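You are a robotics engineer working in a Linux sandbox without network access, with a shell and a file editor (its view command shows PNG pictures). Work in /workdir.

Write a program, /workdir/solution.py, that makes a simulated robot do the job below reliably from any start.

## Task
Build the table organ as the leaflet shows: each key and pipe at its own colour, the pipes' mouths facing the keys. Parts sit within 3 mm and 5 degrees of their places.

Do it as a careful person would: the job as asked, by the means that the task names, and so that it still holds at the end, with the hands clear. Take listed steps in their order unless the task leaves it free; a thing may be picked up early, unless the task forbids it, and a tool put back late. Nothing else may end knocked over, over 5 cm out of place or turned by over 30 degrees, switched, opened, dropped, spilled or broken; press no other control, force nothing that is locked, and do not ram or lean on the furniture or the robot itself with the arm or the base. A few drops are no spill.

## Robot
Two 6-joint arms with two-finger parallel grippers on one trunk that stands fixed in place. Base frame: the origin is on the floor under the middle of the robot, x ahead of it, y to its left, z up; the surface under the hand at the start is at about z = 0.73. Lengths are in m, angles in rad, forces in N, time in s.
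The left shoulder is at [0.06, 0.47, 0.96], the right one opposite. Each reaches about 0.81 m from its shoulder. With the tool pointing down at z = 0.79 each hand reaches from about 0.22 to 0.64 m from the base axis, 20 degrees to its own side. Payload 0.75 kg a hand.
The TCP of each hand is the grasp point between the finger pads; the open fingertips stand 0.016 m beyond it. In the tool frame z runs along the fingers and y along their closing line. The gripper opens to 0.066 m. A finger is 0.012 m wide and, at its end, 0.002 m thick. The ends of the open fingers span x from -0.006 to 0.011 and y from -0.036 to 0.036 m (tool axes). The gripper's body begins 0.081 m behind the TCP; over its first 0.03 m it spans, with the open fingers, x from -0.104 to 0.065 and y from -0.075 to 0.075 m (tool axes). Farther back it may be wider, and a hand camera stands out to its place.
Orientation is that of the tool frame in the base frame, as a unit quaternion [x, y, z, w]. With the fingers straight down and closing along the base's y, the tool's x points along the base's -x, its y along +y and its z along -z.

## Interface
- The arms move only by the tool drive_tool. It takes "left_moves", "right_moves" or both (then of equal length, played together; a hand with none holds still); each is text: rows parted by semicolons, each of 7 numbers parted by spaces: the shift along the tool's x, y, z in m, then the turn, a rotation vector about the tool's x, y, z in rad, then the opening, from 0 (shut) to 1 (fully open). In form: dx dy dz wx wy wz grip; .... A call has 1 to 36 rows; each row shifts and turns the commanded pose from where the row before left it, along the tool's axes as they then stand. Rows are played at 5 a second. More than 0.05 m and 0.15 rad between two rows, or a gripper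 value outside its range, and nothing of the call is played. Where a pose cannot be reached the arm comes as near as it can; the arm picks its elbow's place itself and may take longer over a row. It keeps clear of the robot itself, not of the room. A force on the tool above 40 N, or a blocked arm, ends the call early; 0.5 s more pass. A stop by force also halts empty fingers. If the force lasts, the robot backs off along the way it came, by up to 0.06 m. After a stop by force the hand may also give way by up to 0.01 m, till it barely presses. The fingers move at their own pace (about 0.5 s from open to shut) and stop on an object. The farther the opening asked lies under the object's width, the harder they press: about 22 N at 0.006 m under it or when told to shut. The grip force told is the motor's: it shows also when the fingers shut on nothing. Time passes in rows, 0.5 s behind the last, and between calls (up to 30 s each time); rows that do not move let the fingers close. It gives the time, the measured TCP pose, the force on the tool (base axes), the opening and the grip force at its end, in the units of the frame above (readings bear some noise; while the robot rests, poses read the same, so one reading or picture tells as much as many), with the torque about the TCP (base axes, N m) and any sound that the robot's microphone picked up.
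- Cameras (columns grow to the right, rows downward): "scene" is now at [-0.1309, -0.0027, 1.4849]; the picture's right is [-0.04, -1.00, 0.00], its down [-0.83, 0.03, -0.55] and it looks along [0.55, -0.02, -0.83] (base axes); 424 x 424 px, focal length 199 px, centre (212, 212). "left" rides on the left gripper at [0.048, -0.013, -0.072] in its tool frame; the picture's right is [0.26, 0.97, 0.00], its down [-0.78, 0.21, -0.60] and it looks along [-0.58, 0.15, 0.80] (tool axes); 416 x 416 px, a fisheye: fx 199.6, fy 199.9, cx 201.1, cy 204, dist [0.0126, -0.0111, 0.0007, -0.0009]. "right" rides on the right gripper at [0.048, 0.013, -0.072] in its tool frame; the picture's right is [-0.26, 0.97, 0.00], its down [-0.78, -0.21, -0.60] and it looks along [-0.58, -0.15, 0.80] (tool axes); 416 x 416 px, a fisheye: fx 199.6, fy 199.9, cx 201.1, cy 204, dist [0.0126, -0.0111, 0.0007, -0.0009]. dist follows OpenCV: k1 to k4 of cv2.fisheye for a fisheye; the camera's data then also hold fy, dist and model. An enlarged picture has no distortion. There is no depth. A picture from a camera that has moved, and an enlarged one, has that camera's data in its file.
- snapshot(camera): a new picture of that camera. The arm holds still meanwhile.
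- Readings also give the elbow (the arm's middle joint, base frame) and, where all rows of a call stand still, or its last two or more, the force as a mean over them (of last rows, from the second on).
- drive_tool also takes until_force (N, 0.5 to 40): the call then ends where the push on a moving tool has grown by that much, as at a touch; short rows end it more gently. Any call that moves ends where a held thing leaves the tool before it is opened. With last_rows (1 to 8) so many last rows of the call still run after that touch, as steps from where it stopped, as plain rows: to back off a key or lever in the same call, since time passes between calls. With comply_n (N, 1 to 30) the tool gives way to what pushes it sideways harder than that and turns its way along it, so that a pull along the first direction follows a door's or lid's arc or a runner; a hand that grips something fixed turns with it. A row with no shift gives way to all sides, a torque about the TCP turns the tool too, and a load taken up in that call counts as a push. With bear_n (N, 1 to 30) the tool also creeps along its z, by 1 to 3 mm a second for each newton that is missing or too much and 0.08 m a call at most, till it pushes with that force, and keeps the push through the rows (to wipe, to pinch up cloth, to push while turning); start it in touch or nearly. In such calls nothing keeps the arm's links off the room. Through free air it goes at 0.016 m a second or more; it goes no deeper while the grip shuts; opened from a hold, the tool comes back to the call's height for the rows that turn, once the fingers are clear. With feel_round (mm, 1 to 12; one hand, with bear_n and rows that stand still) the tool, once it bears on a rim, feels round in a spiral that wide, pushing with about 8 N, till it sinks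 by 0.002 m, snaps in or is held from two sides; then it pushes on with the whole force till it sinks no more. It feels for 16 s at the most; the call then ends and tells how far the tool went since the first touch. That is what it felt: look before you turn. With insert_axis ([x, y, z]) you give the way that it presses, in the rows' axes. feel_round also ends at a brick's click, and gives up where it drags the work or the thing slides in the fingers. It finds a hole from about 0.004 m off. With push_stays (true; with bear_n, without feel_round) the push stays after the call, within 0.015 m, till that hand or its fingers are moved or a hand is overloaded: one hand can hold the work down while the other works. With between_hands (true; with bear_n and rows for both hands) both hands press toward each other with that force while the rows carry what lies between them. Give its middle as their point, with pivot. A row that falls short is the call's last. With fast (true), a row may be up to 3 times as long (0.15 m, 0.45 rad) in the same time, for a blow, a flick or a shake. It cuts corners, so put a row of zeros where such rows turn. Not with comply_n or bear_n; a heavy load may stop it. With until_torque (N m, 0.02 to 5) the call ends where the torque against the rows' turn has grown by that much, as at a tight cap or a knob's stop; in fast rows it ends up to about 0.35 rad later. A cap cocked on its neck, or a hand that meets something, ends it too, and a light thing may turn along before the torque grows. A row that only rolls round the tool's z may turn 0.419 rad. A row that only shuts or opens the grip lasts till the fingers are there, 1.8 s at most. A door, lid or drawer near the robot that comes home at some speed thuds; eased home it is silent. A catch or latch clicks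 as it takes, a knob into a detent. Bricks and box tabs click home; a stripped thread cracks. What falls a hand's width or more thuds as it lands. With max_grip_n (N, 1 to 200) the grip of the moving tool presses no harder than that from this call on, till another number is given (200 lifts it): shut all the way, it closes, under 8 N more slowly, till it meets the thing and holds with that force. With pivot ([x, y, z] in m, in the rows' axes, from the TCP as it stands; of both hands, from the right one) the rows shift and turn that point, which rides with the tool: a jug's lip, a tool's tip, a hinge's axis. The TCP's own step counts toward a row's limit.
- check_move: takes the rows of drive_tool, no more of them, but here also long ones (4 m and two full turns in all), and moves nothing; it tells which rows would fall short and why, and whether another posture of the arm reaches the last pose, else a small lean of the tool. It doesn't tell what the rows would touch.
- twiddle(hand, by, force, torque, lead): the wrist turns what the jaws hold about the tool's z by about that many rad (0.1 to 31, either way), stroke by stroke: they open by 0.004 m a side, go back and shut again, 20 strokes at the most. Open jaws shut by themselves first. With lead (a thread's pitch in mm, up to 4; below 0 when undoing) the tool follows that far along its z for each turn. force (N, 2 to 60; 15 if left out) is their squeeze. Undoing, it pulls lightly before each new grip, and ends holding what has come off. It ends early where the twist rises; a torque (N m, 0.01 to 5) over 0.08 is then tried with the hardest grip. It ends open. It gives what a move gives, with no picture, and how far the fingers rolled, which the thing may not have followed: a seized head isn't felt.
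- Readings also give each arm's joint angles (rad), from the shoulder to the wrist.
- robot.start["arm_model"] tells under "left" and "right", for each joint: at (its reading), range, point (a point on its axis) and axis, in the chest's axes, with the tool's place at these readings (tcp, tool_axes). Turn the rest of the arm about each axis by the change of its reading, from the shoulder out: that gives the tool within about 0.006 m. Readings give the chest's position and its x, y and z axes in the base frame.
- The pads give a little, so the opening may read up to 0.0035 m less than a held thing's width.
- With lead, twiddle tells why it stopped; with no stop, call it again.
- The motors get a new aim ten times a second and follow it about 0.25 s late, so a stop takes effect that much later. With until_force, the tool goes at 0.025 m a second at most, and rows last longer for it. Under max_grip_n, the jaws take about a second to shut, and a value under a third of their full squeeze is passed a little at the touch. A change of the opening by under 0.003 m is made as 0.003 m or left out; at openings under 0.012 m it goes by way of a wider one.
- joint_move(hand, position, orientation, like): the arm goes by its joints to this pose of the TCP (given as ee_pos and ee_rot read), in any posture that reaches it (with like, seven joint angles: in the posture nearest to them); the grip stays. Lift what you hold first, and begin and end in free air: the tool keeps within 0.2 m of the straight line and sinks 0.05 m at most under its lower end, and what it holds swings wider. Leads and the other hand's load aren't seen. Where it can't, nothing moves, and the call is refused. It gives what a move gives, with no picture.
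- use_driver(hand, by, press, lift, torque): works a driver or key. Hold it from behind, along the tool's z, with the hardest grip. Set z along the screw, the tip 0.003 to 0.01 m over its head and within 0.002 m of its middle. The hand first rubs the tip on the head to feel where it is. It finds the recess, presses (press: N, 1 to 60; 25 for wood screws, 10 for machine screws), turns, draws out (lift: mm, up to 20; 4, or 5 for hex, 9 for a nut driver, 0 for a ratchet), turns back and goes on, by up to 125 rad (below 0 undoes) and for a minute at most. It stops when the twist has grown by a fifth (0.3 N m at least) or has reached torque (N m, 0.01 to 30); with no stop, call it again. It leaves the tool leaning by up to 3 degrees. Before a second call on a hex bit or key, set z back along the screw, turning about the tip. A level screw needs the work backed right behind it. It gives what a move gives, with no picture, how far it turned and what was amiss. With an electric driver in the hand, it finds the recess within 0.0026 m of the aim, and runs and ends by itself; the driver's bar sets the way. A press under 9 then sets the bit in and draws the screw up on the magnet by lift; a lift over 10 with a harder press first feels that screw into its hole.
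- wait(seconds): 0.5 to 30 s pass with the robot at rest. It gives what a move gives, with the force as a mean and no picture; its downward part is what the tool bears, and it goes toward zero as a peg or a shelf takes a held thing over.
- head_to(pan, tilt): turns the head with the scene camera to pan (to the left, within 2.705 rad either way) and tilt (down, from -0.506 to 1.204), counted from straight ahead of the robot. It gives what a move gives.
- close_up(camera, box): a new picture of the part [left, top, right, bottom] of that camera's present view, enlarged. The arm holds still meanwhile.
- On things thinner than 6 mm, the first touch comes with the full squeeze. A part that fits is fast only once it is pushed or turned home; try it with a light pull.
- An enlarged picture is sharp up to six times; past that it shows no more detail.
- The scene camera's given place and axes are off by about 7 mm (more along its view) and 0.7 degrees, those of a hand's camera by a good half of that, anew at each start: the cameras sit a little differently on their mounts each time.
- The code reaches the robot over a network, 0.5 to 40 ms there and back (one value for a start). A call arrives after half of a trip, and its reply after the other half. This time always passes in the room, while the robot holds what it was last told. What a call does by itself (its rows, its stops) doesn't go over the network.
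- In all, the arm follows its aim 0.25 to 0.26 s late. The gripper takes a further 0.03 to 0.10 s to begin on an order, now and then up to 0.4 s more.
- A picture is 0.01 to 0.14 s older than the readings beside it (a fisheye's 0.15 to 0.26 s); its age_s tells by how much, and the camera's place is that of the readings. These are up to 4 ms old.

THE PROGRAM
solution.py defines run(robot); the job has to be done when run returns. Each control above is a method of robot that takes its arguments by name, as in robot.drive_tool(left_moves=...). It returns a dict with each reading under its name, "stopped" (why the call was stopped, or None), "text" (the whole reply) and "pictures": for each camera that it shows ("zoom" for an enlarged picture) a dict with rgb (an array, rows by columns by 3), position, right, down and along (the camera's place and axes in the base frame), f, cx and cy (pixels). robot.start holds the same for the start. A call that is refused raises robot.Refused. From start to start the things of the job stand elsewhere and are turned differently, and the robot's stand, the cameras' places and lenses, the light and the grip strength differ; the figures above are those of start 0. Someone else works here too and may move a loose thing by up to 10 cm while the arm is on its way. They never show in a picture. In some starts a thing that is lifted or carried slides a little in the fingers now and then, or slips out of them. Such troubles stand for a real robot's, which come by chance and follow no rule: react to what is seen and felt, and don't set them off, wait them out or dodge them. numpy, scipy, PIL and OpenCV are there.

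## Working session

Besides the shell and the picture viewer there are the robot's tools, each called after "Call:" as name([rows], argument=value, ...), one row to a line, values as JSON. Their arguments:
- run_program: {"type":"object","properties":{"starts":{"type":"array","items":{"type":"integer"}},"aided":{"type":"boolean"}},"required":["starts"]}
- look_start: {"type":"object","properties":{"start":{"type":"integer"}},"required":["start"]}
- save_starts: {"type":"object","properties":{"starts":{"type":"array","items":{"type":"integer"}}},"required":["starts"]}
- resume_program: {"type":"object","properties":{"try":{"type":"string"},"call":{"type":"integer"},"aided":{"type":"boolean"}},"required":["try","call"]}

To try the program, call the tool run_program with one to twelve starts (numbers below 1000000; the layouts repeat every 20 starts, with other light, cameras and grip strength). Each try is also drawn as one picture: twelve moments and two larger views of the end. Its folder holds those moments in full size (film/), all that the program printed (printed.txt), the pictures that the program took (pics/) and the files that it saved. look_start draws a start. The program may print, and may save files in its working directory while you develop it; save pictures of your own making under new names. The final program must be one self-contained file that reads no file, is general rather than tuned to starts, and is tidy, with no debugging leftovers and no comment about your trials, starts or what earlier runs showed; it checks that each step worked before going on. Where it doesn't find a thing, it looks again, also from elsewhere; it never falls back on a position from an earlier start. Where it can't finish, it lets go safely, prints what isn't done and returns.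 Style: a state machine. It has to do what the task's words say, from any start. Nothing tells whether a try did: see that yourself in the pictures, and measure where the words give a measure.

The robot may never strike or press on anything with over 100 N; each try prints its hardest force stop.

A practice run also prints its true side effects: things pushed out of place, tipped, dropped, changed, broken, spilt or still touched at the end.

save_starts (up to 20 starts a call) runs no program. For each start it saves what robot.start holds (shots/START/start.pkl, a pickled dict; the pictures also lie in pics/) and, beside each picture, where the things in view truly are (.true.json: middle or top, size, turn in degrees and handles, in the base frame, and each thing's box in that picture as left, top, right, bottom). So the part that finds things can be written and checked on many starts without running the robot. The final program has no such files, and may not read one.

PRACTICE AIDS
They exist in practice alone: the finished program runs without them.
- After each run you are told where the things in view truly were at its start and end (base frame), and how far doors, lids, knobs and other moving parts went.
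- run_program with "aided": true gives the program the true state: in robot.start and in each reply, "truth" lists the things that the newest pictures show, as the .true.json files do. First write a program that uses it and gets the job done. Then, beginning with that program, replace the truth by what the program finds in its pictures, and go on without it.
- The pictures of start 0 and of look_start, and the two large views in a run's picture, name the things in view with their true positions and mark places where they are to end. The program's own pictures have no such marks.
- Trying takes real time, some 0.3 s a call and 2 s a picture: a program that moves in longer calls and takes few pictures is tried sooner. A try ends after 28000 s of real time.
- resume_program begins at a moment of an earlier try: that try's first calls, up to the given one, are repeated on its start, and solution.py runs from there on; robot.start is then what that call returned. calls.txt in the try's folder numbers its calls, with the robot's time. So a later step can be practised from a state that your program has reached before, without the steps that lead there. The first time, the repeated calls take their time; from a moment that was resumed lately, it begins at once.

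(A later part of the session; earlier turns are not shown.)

```bash
cd /workdir && cat parts/60_planning.py
```

```text
# ---------------------------------------------------------------- planning

STAND_OFFS = (0.05, 0.08)
HOVER = 0.022
PICK_GAPS = (0.016, 0.011, 0.007)
RELEASE_GAPS = (0.014, 0.009, 0.005)
SWAP_GAP = 0.014
SWAP_COST = 1.1
BODIES_APART = 0.15
DETOUR_COST = 3.0
NO_WAY = (np.inf, None, [])
KEEP_BONUS = 0.5
UPWARD_EXITS = [(0, 0, 0.05), (-0.04, 0, 0.17)]
SIDEWAYS_EXITS = [(0.08, 0, 0.03), (-0.08, 0, 0.03), (0, 0.08, 0.03), (0, -0.08, 0.03)]
LEAST_OUTREACH = 0.09
PARKING = (0.25, 0.62, 1.12)
FREE_TABLE = ((0.27, -0.55), (0.72, 0.55))
BEARABLE, EASY = 2.2, 1.25
PULLS = np.arange(0.02, 0.25, 0.02)
PULL_SPARE = 0.03
WALL_GAP = 0.007
CHEST_GYRATION = 0.15


def strain(q):
    """How awkward a posture is: a stretched elbow, a straight wrist, a joint near its limit."""
    tight = np.maximum(0, np.maximum(q - HIGHEST, LOWEST - q) + 0.2)
    return 5 * max(0, 0.95 - q[2]) ** 2 + 12 * max(0, 0.55 - abs(q[4])) ** 2 + 8 * (tight ** 2).sum()


def posture_for(side, poses, slack=0.0):
    """The least strained joint angles for a row of nearby poses, with their strain; or None."""
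    best = None
    rows = [postures(side, poses[0])]
    if not any(allowed(q, slack * RESERVE) for q in rows[0]):
        return None
    rows += [postures(side, T) for T in poses[1:]]
    for qs in zip(*rows):
        if all(allowed(q, slack * RESERVE) and abs(q[4]) > 0.25 - 0.1 * slack and np.abs(q - qs[0]).max() < 0.8 + slack / 2
               and outreach(q) > LEAST_OUTREACH for q in qs):
            cost = max(strain(q) for q in qs)
            if best is None or cost < best[0]:
                best = cost, qs
    return best


def backed(T, distance):
    return T @ shift(z=-distance)


class Hold:
    """An arm's grasp of a part that is at the pose T. Postures: at the part, backed off from it, and raised with it."""

    def __init__(self, arm, grasp, T, qs=(), gap=SWAP_GAP, stand_off=STAND_OFFS[0], cost=0.0):
        self.arm, self.grasp, self.T, self.qs = arm, grasp, T, qs
        self.gap, self.stand_off, self.cost = gap, stand_off, cost


def holds(arms, grasps, T, obstacles, gaps, lift, slack=0.0):
    """The ways in which the arms can hold a part at T, come and go, and raise it by lift. slack is the share of the margins given up."""
    found, keep = [], 1 - slack
    for grasp in grasps:
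        tool = T @ grasp.T
        able = [arm for arm in arms if any(allowed(q, slack * RESERVE) for q in postures(arm.side, tool))]
        fingers = finger_points(grasp.width + gaps[0])
        stand_off = able and next((d for d in STAND_OFFS if obstacles.clearance(apply(backed(tool, d), fingers), 0.01) > 0.007 * keep), 0)
        if not stand_off:
            continue
        leeways = [obstacles.clearance(apply(tool, finger_track(grasp.width + gap, stand_off)), min(gap / 2, 0.005)) for gap in gaps]
        widest = int(np.argmax(leeways))
        for arm in able if leeways[widest] > (0.4 - 2 * slack) * MM else ():
            best = posture_for(arm.side, [tool, backed(tool, stand_off), raised(tool, lift)], slack)
            room = best and min(arm_room(arm.side, q, HAND_POINTS, obstacles, 0.025) for q in best[1])
            if best and room > 0.006 * keep:
                tightness = (1 - room / 0.025) ** 2 + 2 * (1 - leeways[widest] / 0.005) ** 2 + 0.1 * widest + 10 * (stand_off - STAND_OFFS[0])
                found.append(Hold(arm, grasp, T, best[1], gaps[widest], stand_off, best[0] + tightness + grasp.cost / 2))
    return sorted(found, key=lambda h: h.cost)


def careful(found, pipes):
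    """Holds, the best first. A pipe that the fingers brush stays leaning, so it costs much to come near one."""
    for hold in found:
        fingers = np.vstack([finger_points(hold.grasp.width + gap) for gap in (0, hold.gap)])
        hold.cost += 16 * (1 - max(0, pipes.clearance(apply(hold.T @ hold.grasp.T, fingers), 0.0075)) / 0.0075) ** 2
    return sorted(found, key=lambda h: h.cost)


def room_between(given, taken):
    """The clearance of two hands on one part, also as each of them comes or goes."""
    relative = inv(given.T) @ taken.T
    closed = HAND_BODY.grown(0.012) + finger_boxes(given.width + SWAP_GAP)
    points = np.vstack([finger_points(taken.width + SWAP_GAP), HAND_POINTS])
    return min(closed.clearance(apply(T, points), 0.03) for T in (relative, backed(relative, 0.03), shift(z=0.03) @ relative))


def can_meet(given, taken):
    return np.linalg.norm(given.body - taken.body) > BODIES_APART and room_between(given, taken) > 0.014


def built(parts, chest_T):
    """The solids of parts in their places."""
    return sum((part.shape.boxes.moved(chest_T @ part.homes[0]) for part in parts), Boxes())


def lift_for(part):
    return 0.055 if part.kind == "pipe" else 0.045


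def trailed(T, handle, step):
    """The pose of the chest at T after a point of it has been drawn by step over the table."""
    for _ in range(8):
        lever = T[:3, :3] @ handle
        turn = np.cross(lever, step / 8)[2] / (lever @ lever + CHEST_GYRATION ** 2)
        T = shift(*step / 8) @ T @ flat(*handle, turn) @ shift(*-handle)
    return T


class Planner:
    """Chooses grasps, hand-overs and paths."""

    def __init__(self, scene):
        self.scene = scene
        self.rng = np.random.default_rng(1)
        self.lenses = {side: View(scene.robot.start["pictures"][side], scene.white[side]) for side in SIDES}

    def still(self, *but):
        return self.scene.obstacles(*self.scene.arms, *but)

    def pipes(self, *but):
        return sum((p.boxes() for p in self.scene.parts if p.kind == "pipe" and p not in but), Boxes())

    def picks(self, part, *but, T=None):
        T = part.T if T is None else T
        grasps = part.grasps + (part.spare if tilt_of(T) > 30 * DEG else [])
        return careful(holds(self.scene.arms, grasps, T, self.still(part, *but), PICK_GAPS, lift_for(part)), self.pipes(part, *but))

    def touches(self, pipe):
        """The ways to hold a pipe where it stands, with no need to lift it."""
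        return careful(holds(self.scene.arms, pipe.grasps, pipe.T, self.still(pipe), PICK_GAPS, 0.0, slack=0.5), self.pipes(pipe))

    def lying_in(self, room, *but):
        """The loose parts that reach into some boxes."""
        return [p for p in self.scene.loose()[1:-1] if p not in but and p.T is not None and room.clearance(apply(p.T, p.surface)) < 0.015]

    def places(self, part, arms, grasps, slack=0.0, more_pipes=Boxes()):
        obstacles = self.still(part) + more_pipes
        found = [hold for home in part.homes for hold in
                 holds(arms, grasps, self.scene.chest.T @ home, obstacles, RELEASE_GAPS, part.depth + HOVER, slack)]
        for hold in found:
            hold.cost += np.log1p((self.blur(part, hold) / MM) ** 2)
        return careful(found, self.pipes(part) + more_pipes)

    def first_pipe(self, pipes):
        """Which of some pipes to set in first: the first of the order that is easiest as a whole."""
        scene = self.scene

        @cache
        def effort(pipe, before):
            near = scene.by_distance(pipe.T[:3, 3])[0]
            places = self.places(pipe, scene.arms, pipe.square, more_pipes=built(before, scene.chest.T))
            neighbours = sum(apart(p.homes[0], pipe.homes[0])[0] < 0.04 for p in scene.parts if p in before or p.seat is not None)
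            return min((hold.cost + SWAP_COST * (hold.arm is not near) for hold in places), default=100) + 1.5 * (neighbours > 1)

        return min(permutations(pipes), key=lambda order: sum(effort(p, frozenset(order[:k])) ** 2 for k, p in enumerate(order)))[0]

    def blur(self, part, hold):
        """How badly the hand's camera can tell where the held part's feet are on the chest."""
        side, chest = hold.arm.side, self.scene.chest
        tool = inv(CAMERA_MOUNTS[side])
        held = tool @ inv(hold.grasp.T)
        base = held @ inv(raised(hold.T, part.depth)) @ chest.T
        fingers = finger_boxes(hold.grasp.width).moved(tool)
        cov = 0
        for shape, T, prior, cover in ((part.shape, held, carried(IN_HAND, inv(hold.grasp.T)), fingers),
                                       (self.scene.shape_of(chest), base, carried(HAND_ERROR, base), fingers + part.shape.boxes.moved(held))):
            line = Outline(self.lenses[side], shape, T, cover, spacing=9.0)
            J = edge_jacobian(self.lenses[side], line, T) * np.sqrt(line.weight * (line.inner != line.outer))[:, None]
            cov += carried(np.linalg.inv(J.T @ J + np.linalg.inv(prior)), inv(T) @ held)
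        return max(np.sqrt(np.trace(carried(cov, shift(*foot))[:2, :2])) for foot in part.feet)

    def swap(self, part, giver, given, taker, taken):
        """Where two arms can hold a part at once with these grasps: the giver's and the taker's Hold, or None."""
        if not can_meet(given, taken):
            return None
        middle = (given.T[:3, 3] + taken.T[:3, 3]) / 2
        inward = [np.array([0.3, 0.8 * SIDES[arm.side], -0.5]) for arm in (giver, taker)]
        facing = Rotation.align_vectors(inward + [X], [given.T[:3, 2], taken.T[:3, 2], given.T[:3, 0]], (1, 1, 0.01))[0]
        obstacles, found = self.still(part), []
        for _ in range(60):
            R = (Rotation.from_rotvec(self.rng.normal(0, (0.3, 0.7, 0.3))) * facing).as_matrix()
            T = pose(R, self.rng.uniform((0.32, -0.12, 0.93), (0.45, 0.12, 1.12)) - R @ middle)
            both = [posture_for(arm.side, [T @ g.T, backed(T @ g.T, 0.06)]) for arm, g in ((giver, given), (taker, taken))]
            if None not in both:
                found.append((both[0][0] + both[1][0] + 3 * (apply(T, middle)[2] - 0.93), T, both[0][1], both[1][1]))
        for cost, T, mine, theirs in sorted(found, key=lambda f: f[0])[:12]:
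            limbs = arm_boxes(giver.side, mine[0], given.width).only(slice(-2, None)) + HAND_BODY.grown(-0.005).moved(T @ given.T)
            if (obstacles.clearance(apply(T, part.surface)) > 0.035
                    and all(arm_room(giver.side, q, HAND_POINTS, obstacles, 0.04) > 0.035 for q in mine)
                    and all(arm_room(taker.side, q, HAND_POINTS, obstacles + limbs, 0.04) > 0.035 for q in theirs)):
                cost += 1 - room_between(given, taken) / 0.03 + taken.cost / 2
                return Hold(giver, given, T, mine, cost=cost / 2), Hold(taker, taken, T, theirs)
        return None

    def swap_toward(self, part, starts, ends):
        """The cheapest way from a start to an end on the other arm: its cost, the start and the hand-over; or None."""
        pairs = [(a.cost + b.cost, a, b) for a in starts for b in ends if a.arm is not b.arm]
        best = None
        for cost, a, b in sorted(pairs, key=lambda pair: pair[0]):
            if best and cost + SWAP_COST > best[0] - 0.5:
                break
            meeting = self.swap(part, a.arm, a.grasp, b.arm, b.grasp)
            if meeting and (best is None or cost + SWAP_COST + meeting[0].cost < best[0]):
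                best = cost + SWAP_COST + meeting[0].cost, a, meeting
        return best

    def round_trip(self, part, start, ends):
        """Like swap_toward, by way of the other hand, for the ends on the same arm as the start."""
        arm, helper = start.arm, self.scene.other(start.arm)
        ends, grasps = [end for end in ends if end.arm is arm][:12], part.square + (part.spare if part.kind == "pipe" else [])
        vias = [Hold(helper, grasp, part.T, cost=grasp.cost / 4) for grasp in grasps if can_meet(start.grasp, grasp)]
        for _ in range(4):
            back = self.swap_toward(part, vias, ends)
            if not back:
                break
            meeting = self.swap(part, arm, start.grasp, helper, back[1].grasp)
            if meeting:
                return start.cost + back[0] + meeting[0].cost + SWAP_COST, start, meeting
            vias.remove(back[1])
        return None

    def cheapest(self, part, starts, ends, best):
        """The cost, the start and the first hand-over of a way to one of the ends that beats the best one so far; else that one."""
        if ends and best[0] > starts[0].cost + ends[0].cost + SWAP_COST:
            best = min(best, self.swap_toward(part, starts, ends) or NO_WAY, key=lambda way: way[0])
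        if ends and best[0] > starts[0].cost + ends[0].cost + 2 * SWAP_COST + 1:
            best = min(best, self.round_trip(part, starts[0], ends) or NO_WAY, key=lambda way: way[0])
        return best

    def best_start(self, part, picks, places):
        """The square pick from which a part gets to one of the places most easily, or None."""
        square = [pick for pick in picks if not pick.grasp.leans]
        direct = [(a.cost + b.cost, a, [b]) for a in square for b in places if a.arm is b.arm and a.grasp is b.grasp]
        return self.cheapest(part, square, places, min(direct + [NO_WAY], key=lambda way: way[0]))[1] if square else None

    def first_hold(self, part, picks):
        """How to pick a part up. If no good grasp leads to its place, it is taken as it comes, to be laid down anew."""
        places = self.places(part, self.scene.arms, part.square)
        if not places:
            raise Trouble(f"no hand can reach the place of the {part.name}")
        easiest = next((pick for pick in picks if not pick.grasp.leans), None)
        if not easiest or easiest.cost > picks[0].cost + 2 * SWAP_COST:
            return picks[0]
        start = self.best_start(part, picks, places)
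        return start if start and start.cost < easiest.cost + DETOUR_COST else easiest

    def next_holds(self, arm):
        """For a held part: its Hold at its place, or the two Holds of a hand-over (perhaps the first of two), or none."""
        part = arm.part
        now = Hold(arm, Grasp(arm.grasp, arm.width, arm.planned.cost), part.T)
        direct = [(hold.cost - KEEP_BONUS, now, [hold]) for hold in self.places(part, [arm], [now.grasp], slack=0.5)]
        best = (direct + [NO_WAY])[0]
        return (best if best[0] < SWAP_COST else self.cheapest(part, [now], self.places(part, self.scene.arms, part.square), best))[2]

    def free_spots(self, arm, part, grasp, keep_clear):
        """Holds that set a part down between level fingers, as near to a way of resting as the grasp allows."""
        obstacles = self.still(part) + keep_clear
        others, eye = obstacles.only(slice(1, None)), inv(self.scene.head.T)
        cover = self.scene.solids(part, *self.scene.arms).moved(eye)
        ways = [(part.falls, lean) for lean in (0, 25, 50)] if part.kind == "pipe" else [(part.rests, 0), (part.falls, 0)]
        for rests, lean in ways:
            found = []
            for _ in range(8000):
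                if len(found) == 40:
                    break
                yaw, spin = self.rng.uniform(-np.pi, np.pi, 2)
                R = Rz(yaw) @ Rx(lean * DEG) @ Rz(spin) @ rests[self.rng.integers(len(rests))].T[:3, :3]
                T = pose(R, (*self.rng.uniform(*FREE_TABLE), TABLE - (part.surface @ R[2]).min()))
                points = apply(T, part.surface)
                on_table = (points[:, :2] > FREE_TABLE[0]).all() and (points[:, :2] < FREE_TABLE[1]).all()
                if (on_table and abs(R[2] @ grasp.T[:3, 1]) < 0.3 and others.clearance(points) > 0.015
                        and cover.hide(apply(eye, points)).mean() < 0.1):
                    found += holds([arm], [grasp], T, obstacles, PICK_GAPS[:1], lift_for(part))
            if found:
                return sorted(found, key=lambda h: h.cost + apart(h.T, part.T)[0] - 30 * others.clearance(apply(h.T, part.surface)))
        return []

    def resting_place(self, arm, keep_clear):
        """A Hold that sets the held part down: if possible so that it leaves room for others, and can be taken on from there."""
        part = arm.part
        spots = self.free_spots(arm, part, Grasp(arm.grasp, arm.width), keep_clear)
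        if not spots:
            raise Trouble(f"there is no room to put the {part.name} down")
        for other in self.lying_in(keep_clear):
            wanted = [apply(spot.T, other.surface) for pick in self.picks(other, part)[:2]
                      for spot in self.free_spots(pick.arm, other, pick.grasp.square, keep_clear)]
            left = [sum(part.shape.boxes.moved(spot.T).clearance(points) > 0.02 for points in wanted) for spot in spots]
            spots = [spot for spot, count in zip(spots, left) if count >= max(left) / 2]
        places = self.places(part, self.scene.arms, part.square)
        hopeful = (spot for spot in spots[:20] if places and self.best_start(part, self.picks(part, T=spot.T), places))
        return next(hopeful, spots[0])

    def aside_hold(self, part, keep_clear):
        """How to pick a part up so that it can be set down elsewhere."""
        picks = self.picks(part)
        options = [(pick.cost + spot.cost + 10 * tilt_of(spot.T), pick)
                   for arm in self.scene.arms for pick in [p for p in picks if p.arm is arm][:3]
                   for spot in self.free_spots(arm, part, pick.grasp.square, keep_clear)[:1]]
        if not options:
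            raise Trouble(f"the {part.name} can't be moved out of the way")
        return min(options, key=lambda option: option[0])[1]

    def within_reach(self, chest_T, effort):
        """Whether, with the chest at chest_T, no part still to come costs more than effort. Worked out by taking the organ apart."""
        scene, rest = self.scene, list(self.scene.parts)
        fixed = self.still(scene.chest, *rest) + scene.chest.shape.boxes.moved(chest_T)

        def easy(part):
            others = [p for p in rest if p is not part]
            around = fixed + built(others, chest_T) + self.pipes(*rest)
            pipes = built([p for p in others if p.kind == "pipe"], chest_T)
            return any(hold.cost < effort for home in part.homes for grasp in part.square for hold in
                       careful(holds(scene.arms, [grasp], chest_T @ home, around, RELEASE_GAPS, part.depth + HOVER), pipes))

        while rest:
            last = next((p for p in rest[::-1] if p.step == rest[-1].step and (p.seat is not None or easy(p))), None)
            if not last:
                return False
            rest.remove(last)
        return True

    def wall_holds(self, arms, grasps, T):
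        sunk = self.scene.chest.shape.boxes.moved(raised(T, -0.012))
        return holds(arms, grasps, T, self.still(*self.scene.loose()[:-1]) + sunk, (WALL_GAP,), 0.0)

    def pulls(self, distance, starts):
        """The best ways to draw the chest nearer by a distance and a little more: the cost, both Holds and its pose at that distance."""
        chest, options = self.scene.chest, []
        fixed, rim = self.still(chest, *self.scene.parts), chest.surface[np.abs(chest.surface[:, 2] + 0.02) < 0.015]
        for start, swing in product(starts, (0, -20, 20)):
            handle, line = apply(start.grasp.T, FINGERTIP), Rz(swing * DEG) @ -X
            goal = trailed(chest.T, handle, (distance + PULL_SPARE) * line)
            points = apply(goal, rim)
            if points[:, 0].min() > DECK_SHADOW and fixed.clearance(points) > 0.012:
                options += [(start.cost + end.cost + abs(swing) / 40, start, end, trailed(chest.T, handle, distance * line))
                            for end in self.wall_holds([start.arm], [start.grasp], goal) if np.abs(end.qs[0] - start.qs[0]).max() < 1.3]
        return sorted(options, key=lambda option: option[0])[:12]

    def pull(self):
        """The chest's Holds at both ends of a pull, or None if none is needed.

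        It is the shortest pull that makes all places bearable, else the one that brings them nearest.
        If they are bearable already, it is a short pull that makes them easy.
        """
        chest, nearest = self.scene.chest, []
        if self.within_reach(chest.T, EASY):
            return None
        bearable, starts = self.within_reach(chest.T, BEARABLE), self.wall_holds(self.scene.arms, wall_grasps(), chest.T)
        for distance in PULLS[:3] if bearable else PULLS:
            for cost, start, end, T in self.pulls(distance, starts):
                if self.within_reach(T, EASY if bearable else BEARABLE):
                    return start, end
                nearest.append((apply(T, chest.surface)[:, 0].max() + 0.02 * cost + 0.1 * distance, start, end))
        return min(nearest, key=lambda way: way[0])[1:] if nearest and not bearable else None

    def route(self, arm, goal, widening=0.12):
        """Joint angles by which an arm and its load get to goal with a berth that widens away from both ends."""
        obstacles, points, start = self.scene.obstacles(arm, arm.part), arm.points(), arm.q
        ends = [(q, arm_room(arm.side, q, points, obstacles, 0.04)) for q in (start, goal)]
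        least_outreach = min(LEAST_OUTREACH, outreach(start)) - 0.01
        lever = np.linalg.norm(points + HAND * Z, axis=1).max()
        sweep = np.array([0.4 + lever, 0.4 + lever, FOREARM + lever, lever, lever, np.linalg.norm(points[:, :2], axis=1).max()])

        def length(path):
            return (np.abs(np.diff(path, axis=0)) @ sweep).sum()

        def spare(q):
            needed = min(0.03, *(min(room, 0.6 * room) + widening * length([q, end]) - 1e-4 for end, room in ends))
            return min(arm_room(arm.side, q, points, obstacles, 0.055) - needed, outreach(q) - least_outreach)

        def free(a, b):
            if any(spare(a + t * (b - a)) < 0 for t in (1, 0.5, 0.25, 0.75)):
                return False
            t = 0.0
            while t < 1 and (room := spare(a + t * (b - a))) >= 0:
                t += (room + 0.008) / (length([a, b]) + 1e-6)
            return t >= 1

        def exits(q):
            T, chest = tool_at(arm.side, q), self.scene.chest.T
            steps = UPWARD_EXITS + [Rz(0 if chest is None else yaw_of(chest)) @ step for step in SIDEWAYS_EXITS]
            poses = [backed(T, 0.07), raised(backed(T, 0.05), 0.08)] + [shift(*step) @ T for step in steps]
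            vias = [v for P in poses for v in postures(arm.side, P) if allowed(v, RESERVE / 2) and np.abs(v - q).max() < 1.2]
            return [[]] + [[v] for v in vias if abs(v[4]) > STRAIGHT_WRIST and free(q, v)]

        if ends[1][1] < -0.004:
            raise Trouble(f"something is where the {arm.side} arm is to go")
        if free(start, goal):
            return [goal]
        outs, ins = [[start] + e for e in exits(start)], [e + [goal] for e in exits(goal)]
        for a, b in sorted(((a, b) for a in outs for b in ins), key=lambda p: length(p[0] + p[1])):
            if free(a[-1], b[0]):
                return a[1:] + b
        for attempt in range(150):
            via = start + self.rng.uniform(0.1, 0.9, 6) * (goal - start) + self.rng.normal(0, 0.15 + attempt / 200, 6)
            via = partway(start, np.clip(via - (0, 0.3, 0, 0, 0, 0), LOWEST + (0, 0, 0.5, 0, 0, 0), HIGHEST), 1)
            a = next((a for a in outs[::-1] if free(a[-1], via)), None)
            b = a and next((b for b in ins[::-1] if free(via, b[0])), None)
            if b:
                return a[1:] + [via] + b
        if widening > 0.01:
            return self.route(arm, goal, widening / 4)
        raise Trouble(f"the {arm.side} arm finds no free way")

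    def viewpoint(self, arm, target, tilt, distance, roll=0, swing=0):
        """A free posture from which a hand's camera sees a point beside the fingers, or None."""
        heading = np.arctan2(*(target - shoulder_of(arm.side))[1::-1]) + swing * DEG
        obstacles = self.scene.obstacles(arm)
        for more_tilt, farther in ((0, 0), (12, 0), (0, 0.05), (12, 0.05), (24, 0.05), (12, 0.11), (24, 0.11), (36, 0.11)):
            R = Rz(heading) @ Ry(-(tilt + more_tilt) * DEG) @ DOWN @ Rz(roll * DEG)
            eye = target - (distance + farther) * R @ (-0.3, 0, 0.95)
            best = posture_for(arm.side, [pose(R, eye - R @ arm.mount[:3, 3])])
            if best and arm_room(arm.side, best[1][0], arm.points(), obstacles, 0.05) > 0.045:
                return best[1][0]
        return None

    def calibration_postures(self, arm):
        """Postures from which a hand's camera sees much of the chest, each unlike the ones before it."""
        chest, view, found = self.scene.chest, copy(self.lenses[arm.side]), []
        for x, tilt, roll, swing in product((-0.09, 0, 0.09), (10, 35), (0, 75, 150, -80), (-30, 0, 30)):
            q = self.viewpoint(arm, apply(chest.T, x * X), tilt, 0.19, roll, swing)
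            if q is not None:
                view.T = tool_at(arm.side, q) @ arm.mount
                found.append((q, self.scene.showing(view, chest) * np.exp(-2 * strain(q))))
        chosen = []
        while found and len(chosen) < 8:
            novelty = [min((np.linalg.norm((q - c) * (2, 2, 2, 1, 1.5, 0.35)) for c in chosen), default=1) for q, _ in found]
            chosen.append(found.pop(np.argmax(np.multiply(novelty, [worth for _, worth in found])))[0])
        return chosen
```

```bash
cd /workdir && cat parts/70_skills.py
```

```text
# ---------------------------------------------------------------- skills

CALIBRATION_VIEWS = 4
ALIGNED = {"key": 0.8 * MM, "bridge": 0.6 * MM, "pipe": 0.9 * MM}
MOST_STEPS = 10
EMPTY_GRIP = 0.006
CAUGHT = {"key": 0.004, "bridge": 0.004, "pipe": 0.008}
FEELS = {"key": 0, "bridge": 2, "pipe": 0}
SEATED = {"key": spread((0.6, 0.6, 0.3), (0.2, 0.3, 1.2)), "bridge": spread((0.5, 0.5, 0.3), (0.2, 0.05, 0.15)),
          "pipe": spread(0.4, (0.7, 0.7, 4))}
STUCK = {"key": spread((3, 3, 6), (8, 3, 6)), "bridge": spread((3, 3, 6), (0.2, 1.5, 1)), "pipe": spread((2, 2, 12), (2, 2, 15))}
MOST_OFF, MOST_TURNED = 2.5 * MM, 4 * DEG


def in_place(part, D):
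    """Whether a part at D in the chest's frame is in its place."""
    home, points = part.home_near(D), np.vstack([part.feet, part.surface.mean(0)])
    return np.linalg.norm(apply(D, points) - apply(home, points), axis=1).max() < MOST_OFF and apart(home, D)[1] < MOST_TURNED


def leaning(part, D):
    """Whether a part at D in the chest's frame is a pipe that stands in its holes, if not quite as it should."""
    distance, angle = apart(part.homes[0], D)
    return part.kind == "pipe" and distance < CAUGHT["pipe"] and angle < 8 * DEG


class Worker:
    """What the robot can do, each step checked by its cameras and readings."""

    def __init__(self, robot):
        self.robot = robot
        self.scene = Scene(robot)
        self.planner = Planner(self.scene)
        self.trying = None

    def shun(self):
        """Makes the grasp that was being tried less attractive, so that in time another one is chosen."""
        if self.trying:
            self.trying.cost += 2.5
        self.trying = None

    def travel(self, arm, goal):
        arm.follow(self.planner.route(arm, goal))

    def park(self, arm):
        goal = posture_for(arm.side, [pose(DOWN, np.array(PARKING) * (1, -SIDES[arm.side], 1))])[1][0]
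        if np.abs(arm.q - goal).max() > 0.15:
            self.travel(arm, goal)

    def calibrate(self):
        """Finds the hand cameras' mounts, the joints' offsets and the head camera's error from views of the chest."""
        scene, chest, sights = self.scene, self.scene.chest, []
        _, before = scene.sight_chest()
        for arm in scene.arms:
            pictures = [self.robot.start["pictures"][arm.side]]
            for q in self.planner.calibration_postures(arm):
                if sum(sight[0] is arm for sight in sights) == CALIBRATION_VIEWS:
                    break
                self.travel(arm, q)
                view = scene.hand_view(arm)
                view.cov = spread(9, 2.8)
                pictures.append(view.picture)
                fit = scene.measure(view, chest, ON_TABLE, least=0.65)
                if fit:
                    sights.append((arm, arm.read, inv(view.T) @ fit.T, fit.cov))
                    scene.fit_offsets(sights)
            scene.fit_mount(arm, pictures)
            self.park(arm)
        view, fit = scene.sight_chest()
        if apart(before.T, fit.T)[0] > 0.004 or any(sum(s[0] is arm for s in sights) < 2 for arm in scene.arms):
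            raise Trouble("the chest has moved or wasn't seen well enough")
        scene.fit_offsets(sights, (view.read, inv(view.T) @ fit.T, fit.cov))

    def look_at(self, target, tilt, distance, swings=(0, -45, 45, -90, 90)):
        """A picture of a point from a hand's camera, or None if neither gets there."""
        for swing, arm in product(swings, self.scene.by_distance(target)):
            q = self.planner.viewpoint(arm, target, tilt, distance, swing=swing)
            if q is not None:
                self.park(self.scene.other(arm))
                self.travel(arm, q)
                return self.scene.hand_view(arm)
        return None

    def look_around(self):
        """Searches with the hands' cameras for what the head's hasn't found: the stand from several sides, then the table."""
        scene = self.scene
        looks = [(np.array([x, y, TABLE]), 15, 0.25) for y in (-0.4, -0.13, 0.13, 0.4) for x in (0.33, 0.56)]
        if scene.stand.T is not None and any(p.T is None and p.kind == "pipe" for p in scene.parts):
            looks = [(apply(scene.stand.T, 0.12 * Z), 30, 0.22, [swing]) for swing in (0, -50, 50)] + looks
        for look in looks:
            view = scene.missing() and self.look_at(*look)
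            if view:
                scene.search(view)

    def close_on(self, hold, part, cov, least=0.5):
        """From the stand-off, steers the fingers round a thing by sight and grips it. Gives the tool's pose on it."""
        arm, scene, grasp = hold.arm, self.scene, hold.grasp.T
        way = None
        for distance in (0.016, 0.0, 0.0, 0.0):
            view = scene.hand_view(arm)
            grasp = inv(scene.identify(view, part, cov)) @ grasp
            fit = scene.measure(view, part, cov, least=least)
            if not fit:
                raise Gone(f"the {part.name} isn't where it was")
            scene.put(part, fit.T)
            goal = part.T @ grasp
            off = inv(arm.T) @ goal
            if way is not None and np.abs(apply(off, FINGERTIP) - FINGERTIP).max() < 1.6 * MM:
                break
            if np.abs(off[:2, 3]).max() > 0.03 or apart(arm.T, goal)[1] > 15 * DEG:
                raise Trouble(f"the {part.name} has moved")
            way = arm.way_between(backed(goal, distance), goal) if way is None else way
            part.handled = True
            arm.approach(backed(goal, distance), goal[:3, 2], way)
        before = inv(part.T) @ arm.T
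        arm.grip(0)
        if not -4 * MM < arm.width - hold.grasp.width < 3.5 * MM:
            arm.grip(hold.grasp.width + hold.gap)
            raise Trouble(f"the fingers missed the {part.name}")
        return before

    def take(self, hold, part, cov, least=0.5):
        hold.arm.grasp = self.close_on(hold, part, cov, least)
        hold.arm.part, hold.arm.planned = part, hold.grasp
        part.not_at.clear()

    def check_hold(self, arm, view=None):
        """Measures how the part sits in the hand."""
        scene, part, view = self.scene, arm.part, view or self.scene.hand_view(arm)
        if arm.width < EMPTY_GRIP:
            raise Trouble(f"the {part.name} has left the hand")
        arm.grasp = part.squared(arm.grasp)
        part.T, best = arm.T @ inv(arm.grasp), None
        scene.identify(view, part, carried(IN_HAND, inv(arm.grasp)), in_hand=True)
        for cov in (IN_HAND, SLIPPED):
            fit = scene.measure(view, part, carried(cov, inv(arm.grasp)), least=0.36, in_hand=True)
            best = fit if fit and (not best or fit.score > 1.15 * best.score) else best
            if best and best.share > 0.85:
                break
        if not best:
            raise Trouble(f"the {part.name} isn't in the hand as it should be")
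        part.T, arm.grasp = best.T, inv(best.T) @ arm.T
        return best

    def reach_for(self, hold):
        arm, self.trying = hold.arm, hold.grasp
        self.park(self.scene.other(arm))
        self.travel(arm, hold.qs[1])
        arm.grip(hold.grasp.width + hold.gap)

    def pick(self, hold, part):
        arm = hold.arm
        self.reach_for(hold)
        try:
            self.take(hold, part, upright(ON_TABLE, part.T))
        except Gone:
            self.scene.rule_out(self.scene.hand_view(arm), part)
            raise
        arm.glide(raised(arm.T, lift_for(part)), pace=0.007)
        if part.long:
            self.check_ends(arm)
        self.check_hold(arm)

    def check_ends(self, arm):
        """Where along its length a long part is held. Only the head's camera sees both its ends."""
        part = arm.part
        view = self.scene.head_view(apply(part.T, 1.6 * part.feet))
        fit = self.scene.measure(view, part, HAND_ERROR)
        along = (inv(part.T) @ fit.T)[0, 3] if fit else 0
        if abs(along) > 0.012:
            arm.grasp = shift(-along) @ arm.grasp

    def let_go(self, hold):
        arm = hold.arm
        arm.part = None
        arm.grip(arm.width + hold.gap)
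        arm.glide(backed(arm.T, hold.stand_off), pace=0.01)

    def pull_chest(self, start, end):
        """Slides the chest over the table."""
        arm, chest = start.arm, self.scene.chest
        self.reach_for(start)
        grasp = self.close_on(start, chest, ON_TABLE)
        arm.glide(end.T @ inv(start.T) @ arm.T, pace=0.004)
        self.scene.put(chest, levelled(arm.T @ inv(grasp), TABLE + CHEST_HEIGHT * MM))
        self.let_go(end)

    def hand_over(self, giving, taking):
        giver, taker, part, self.trying = giving.arm, taking.arm, giving.arm.part, taking.grasp
        self.travel(giver, giving.qs[0])
        self.check_hold(giver)
        taker.grip(taking.grasp.width + taking.gap)
        self.travel(taker, taker.solve(backed(part.T @ taking.grasp.T, taking.stand_off), taking.qs[1]))
        self.take(taking, part, spread(3, 2))
        self.let_go(giving)
        self.check_hold(taker)
        self.park(giver)

    def sight_over_chest(self, arm):
        """The held part's pose in the chest's frame, from the hand's camera and the head's."""
        scene, part, chest = self.scene, arm.part, self.scene.chest
        above, far = scene.sight_chest(apply(part.T, part.surface))
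        scene.put(chest, levelled(far.T, TABLE + CHEST_HEIGHT * MM))
        scene.identify(above, part, HAND_ERROR)
        view = scene.hand_view(arm)
        held, near = self.check_hold(arm, view), scene.measure(view, chest, JUST_SEEN)
        D = inv(near.T if near else chest.T) @ held.T
        cov = held.cov + FIT_FLOOR + (carried(near.cov, D) if near else carried(HAND_ERROR, inv(view.T) @ held.T))
        unseen = np.linalg.inv(held.info + np.linalg.inv(carried(SLIPPED, inv(arm.grasp))))
        second = scene.measure(above, part, 2 * cov + unseen + spread(0.7, 0.2), far.T @ D, in_hand=True)
        if second and second.surprise < 30:
            info = widened(second.info, carried(far.cov, D) + FIT_FLOOR)
            xi = np.linalg.solve(np.linalg.inv(cov) + info, info @ to_twist(inv(far.T @ D) @ second.T))
            D, part.T = D @ from_twist(xi), part.T @ from_twist(held.cov @ np.linalg.solve(cov, xi))
            arm.grasp = inv(part.T) @ arm.T
        return D

    def place(self, hold):
        """Lines the held part up over its place, sets it in and lets go."""
        arm, part, chest, self.trying = hold.arm, hold.arm.part, self.scene.chest, hold.arm.planned
        home = inv(chest.T) @ hold.T

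        def tool_for(D, height):
            return part.T @ inv(D) @ raised(home, height) @ arm.grasp

        self.park(self.scene.other(arm))
        self.travel(arm, hold.qs[2])
        way = arm.way_between(raised(hold.T @ arm.grasp, part.depth + 0.005), hold.T @ arm.grasp)
        for step in range(MOST_STEPS):
            D = self.sight_over_chest(arm)
            if apart(home, D)[1] > 25 * DEG:
                raise Trouble(f"the {part.name} is held the wrong way round")
            miss = apply(D, part.feet) - apply(home, part.feet)
            aligned = np.abs(miss[:, :2]).max() < ALIGNED[part.kind] * (1 + step / MOST_STEPS)
            if step and aligned and miss[:, 2].max() < part.depth + 0.008:
                break
            arm.approach(tool_for(D, part.depth + (0.005 if step else 0.009)), -Z, way)
        else:
            raise Trouble(f"the {part.name} can't be lined up")
        arm.glide(tool_for(D, -0.002), pace=0.003, way=way)
        for feels_left in range(FEELS[part.kind], -1, -1):
            D = self.sight_over_chest(arm)
            if (apply(D, part.feet) - apply(home, part.feet))[:, 2].max() < CAUGHT[part.kind]:
                break
            if not feels_left:
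                raise Trouble(f"the {part.name} doesn't go in")
            arm.feel_in()
        self.let_go(hold)
        part.T = chest.T @ D

    def straighten(self, hold, pipe):
        """Grips a pipe that leans in its holes, sets it upright and lets go."""
        arm = hold.arm
        self.reach_for(hold)
        self.take(hold, pipe, ON_TABLE, least=0.33)
        for moves_left in range(3, -1, -1):
            D = self.sight_over_chest(arm)
            if not leaning(pipe, D):
                raise Trouble(f"the {pipe.name} has to be set in anew")
            if not moves_left or in_place(pipe, D) and tilt_of(D) < 0.5 * DEG:
                break
            arm.glide(pipe.T @ inv(D) @ raised(pipe.homes[0], -0.001) @ arm.grasp, pace=0.002)
        self.let_go(hold)
        pipe.T = self.scene.chest.T @ D

    def set_down(self, arm, keep_clear):
        """Puts the held part on a free spot of the table."""
        part = arm.part
        self.park(self.scene.other(arm))
        hold = self.planner.resting_place(arm, keep_clear)
        self.travel(arm, hold.qs[2])
        arm.step(hold.qs[2])
        arm.glide(raised(hold.T, -0.002) @ arm.grasp, pace=0.005)
        self.let_go(hold)
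        part.T = hold.T

    def let_down(self, arm):
        """Lowers the held part onto whatever is under it and lets go."""
        obstacles, points, drop = self.scene.obstacles(arm, arm.part), arm.points(), 0.0
        while obstacles.clearance(apply(raised(arm.T, -drop), points)) > 0.003 and arm.nearby(raised(arm.T, -drop - 0.003), arm.q):
            drop += 0.003
        arm.glide(raised(arm.T, -drop), pace=0.005)
        arm.part = None
        self.withdraw(arm)

    def withdraw(self, arm):
        """Takes a hand clear of whatever it is near: straight up with a load, else straight back."""
        if self.scene.obstacles(arm, arm.part).clearance(apply(arm.T, arm.points())) > 0.025:
            return
        if not arm.part:
            arm.grip(max(arm.opening, arm.width + RELEASE_GAPS[-1]))
        goals = [raised(arm.T, share * (arm.part.depth + 0.012)) if arm.part else backed(arm.T, share * 0.04) for share in (1, 0.6, 0.3)]
        for goal in [goal for goal in goals if arm.nearby(goal, arm.q)][:1]:
            arm.glide(goal, pace=0.005)

    def near_view(self, part):
        view = self.look_at(apply(part.T, part.surface).mean(0), 25, 0.2)
        if not view:
            raise Trouble(f"no hand's camera gets to the {part.name}")
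        return view

    def find_on_chest(self, view, part):
        """The pose in the chest's frame of a part that was set into its place, if the view shows it there or stuck near it."""
        scene = self.scene
        base = scene.measure(view, scene.chest, ON_TABLE)
        if not base:
            return None
        scene.identify(view, part, ON_TABLE)
        home = part.home_near(inv(scene.chest.T) @ part.T)
        if apart(scene.chest.T @ home, part.T)[1] > 45 * DEG:
            return inv(scene.chest.T) @ part.T
        seated, stuck = (scene.measure(view, part, cov[part.kind] + carried(base.cov, home), base.T @ home, 0.6, in_hand=True)
                         for cov in (SEATED, STUCK))
        fit = seated if seated and (not stuck or stuck.score < 1.25 * seated.score) else stuck
        return inv(base.T) @ fit.T if fit else None
```

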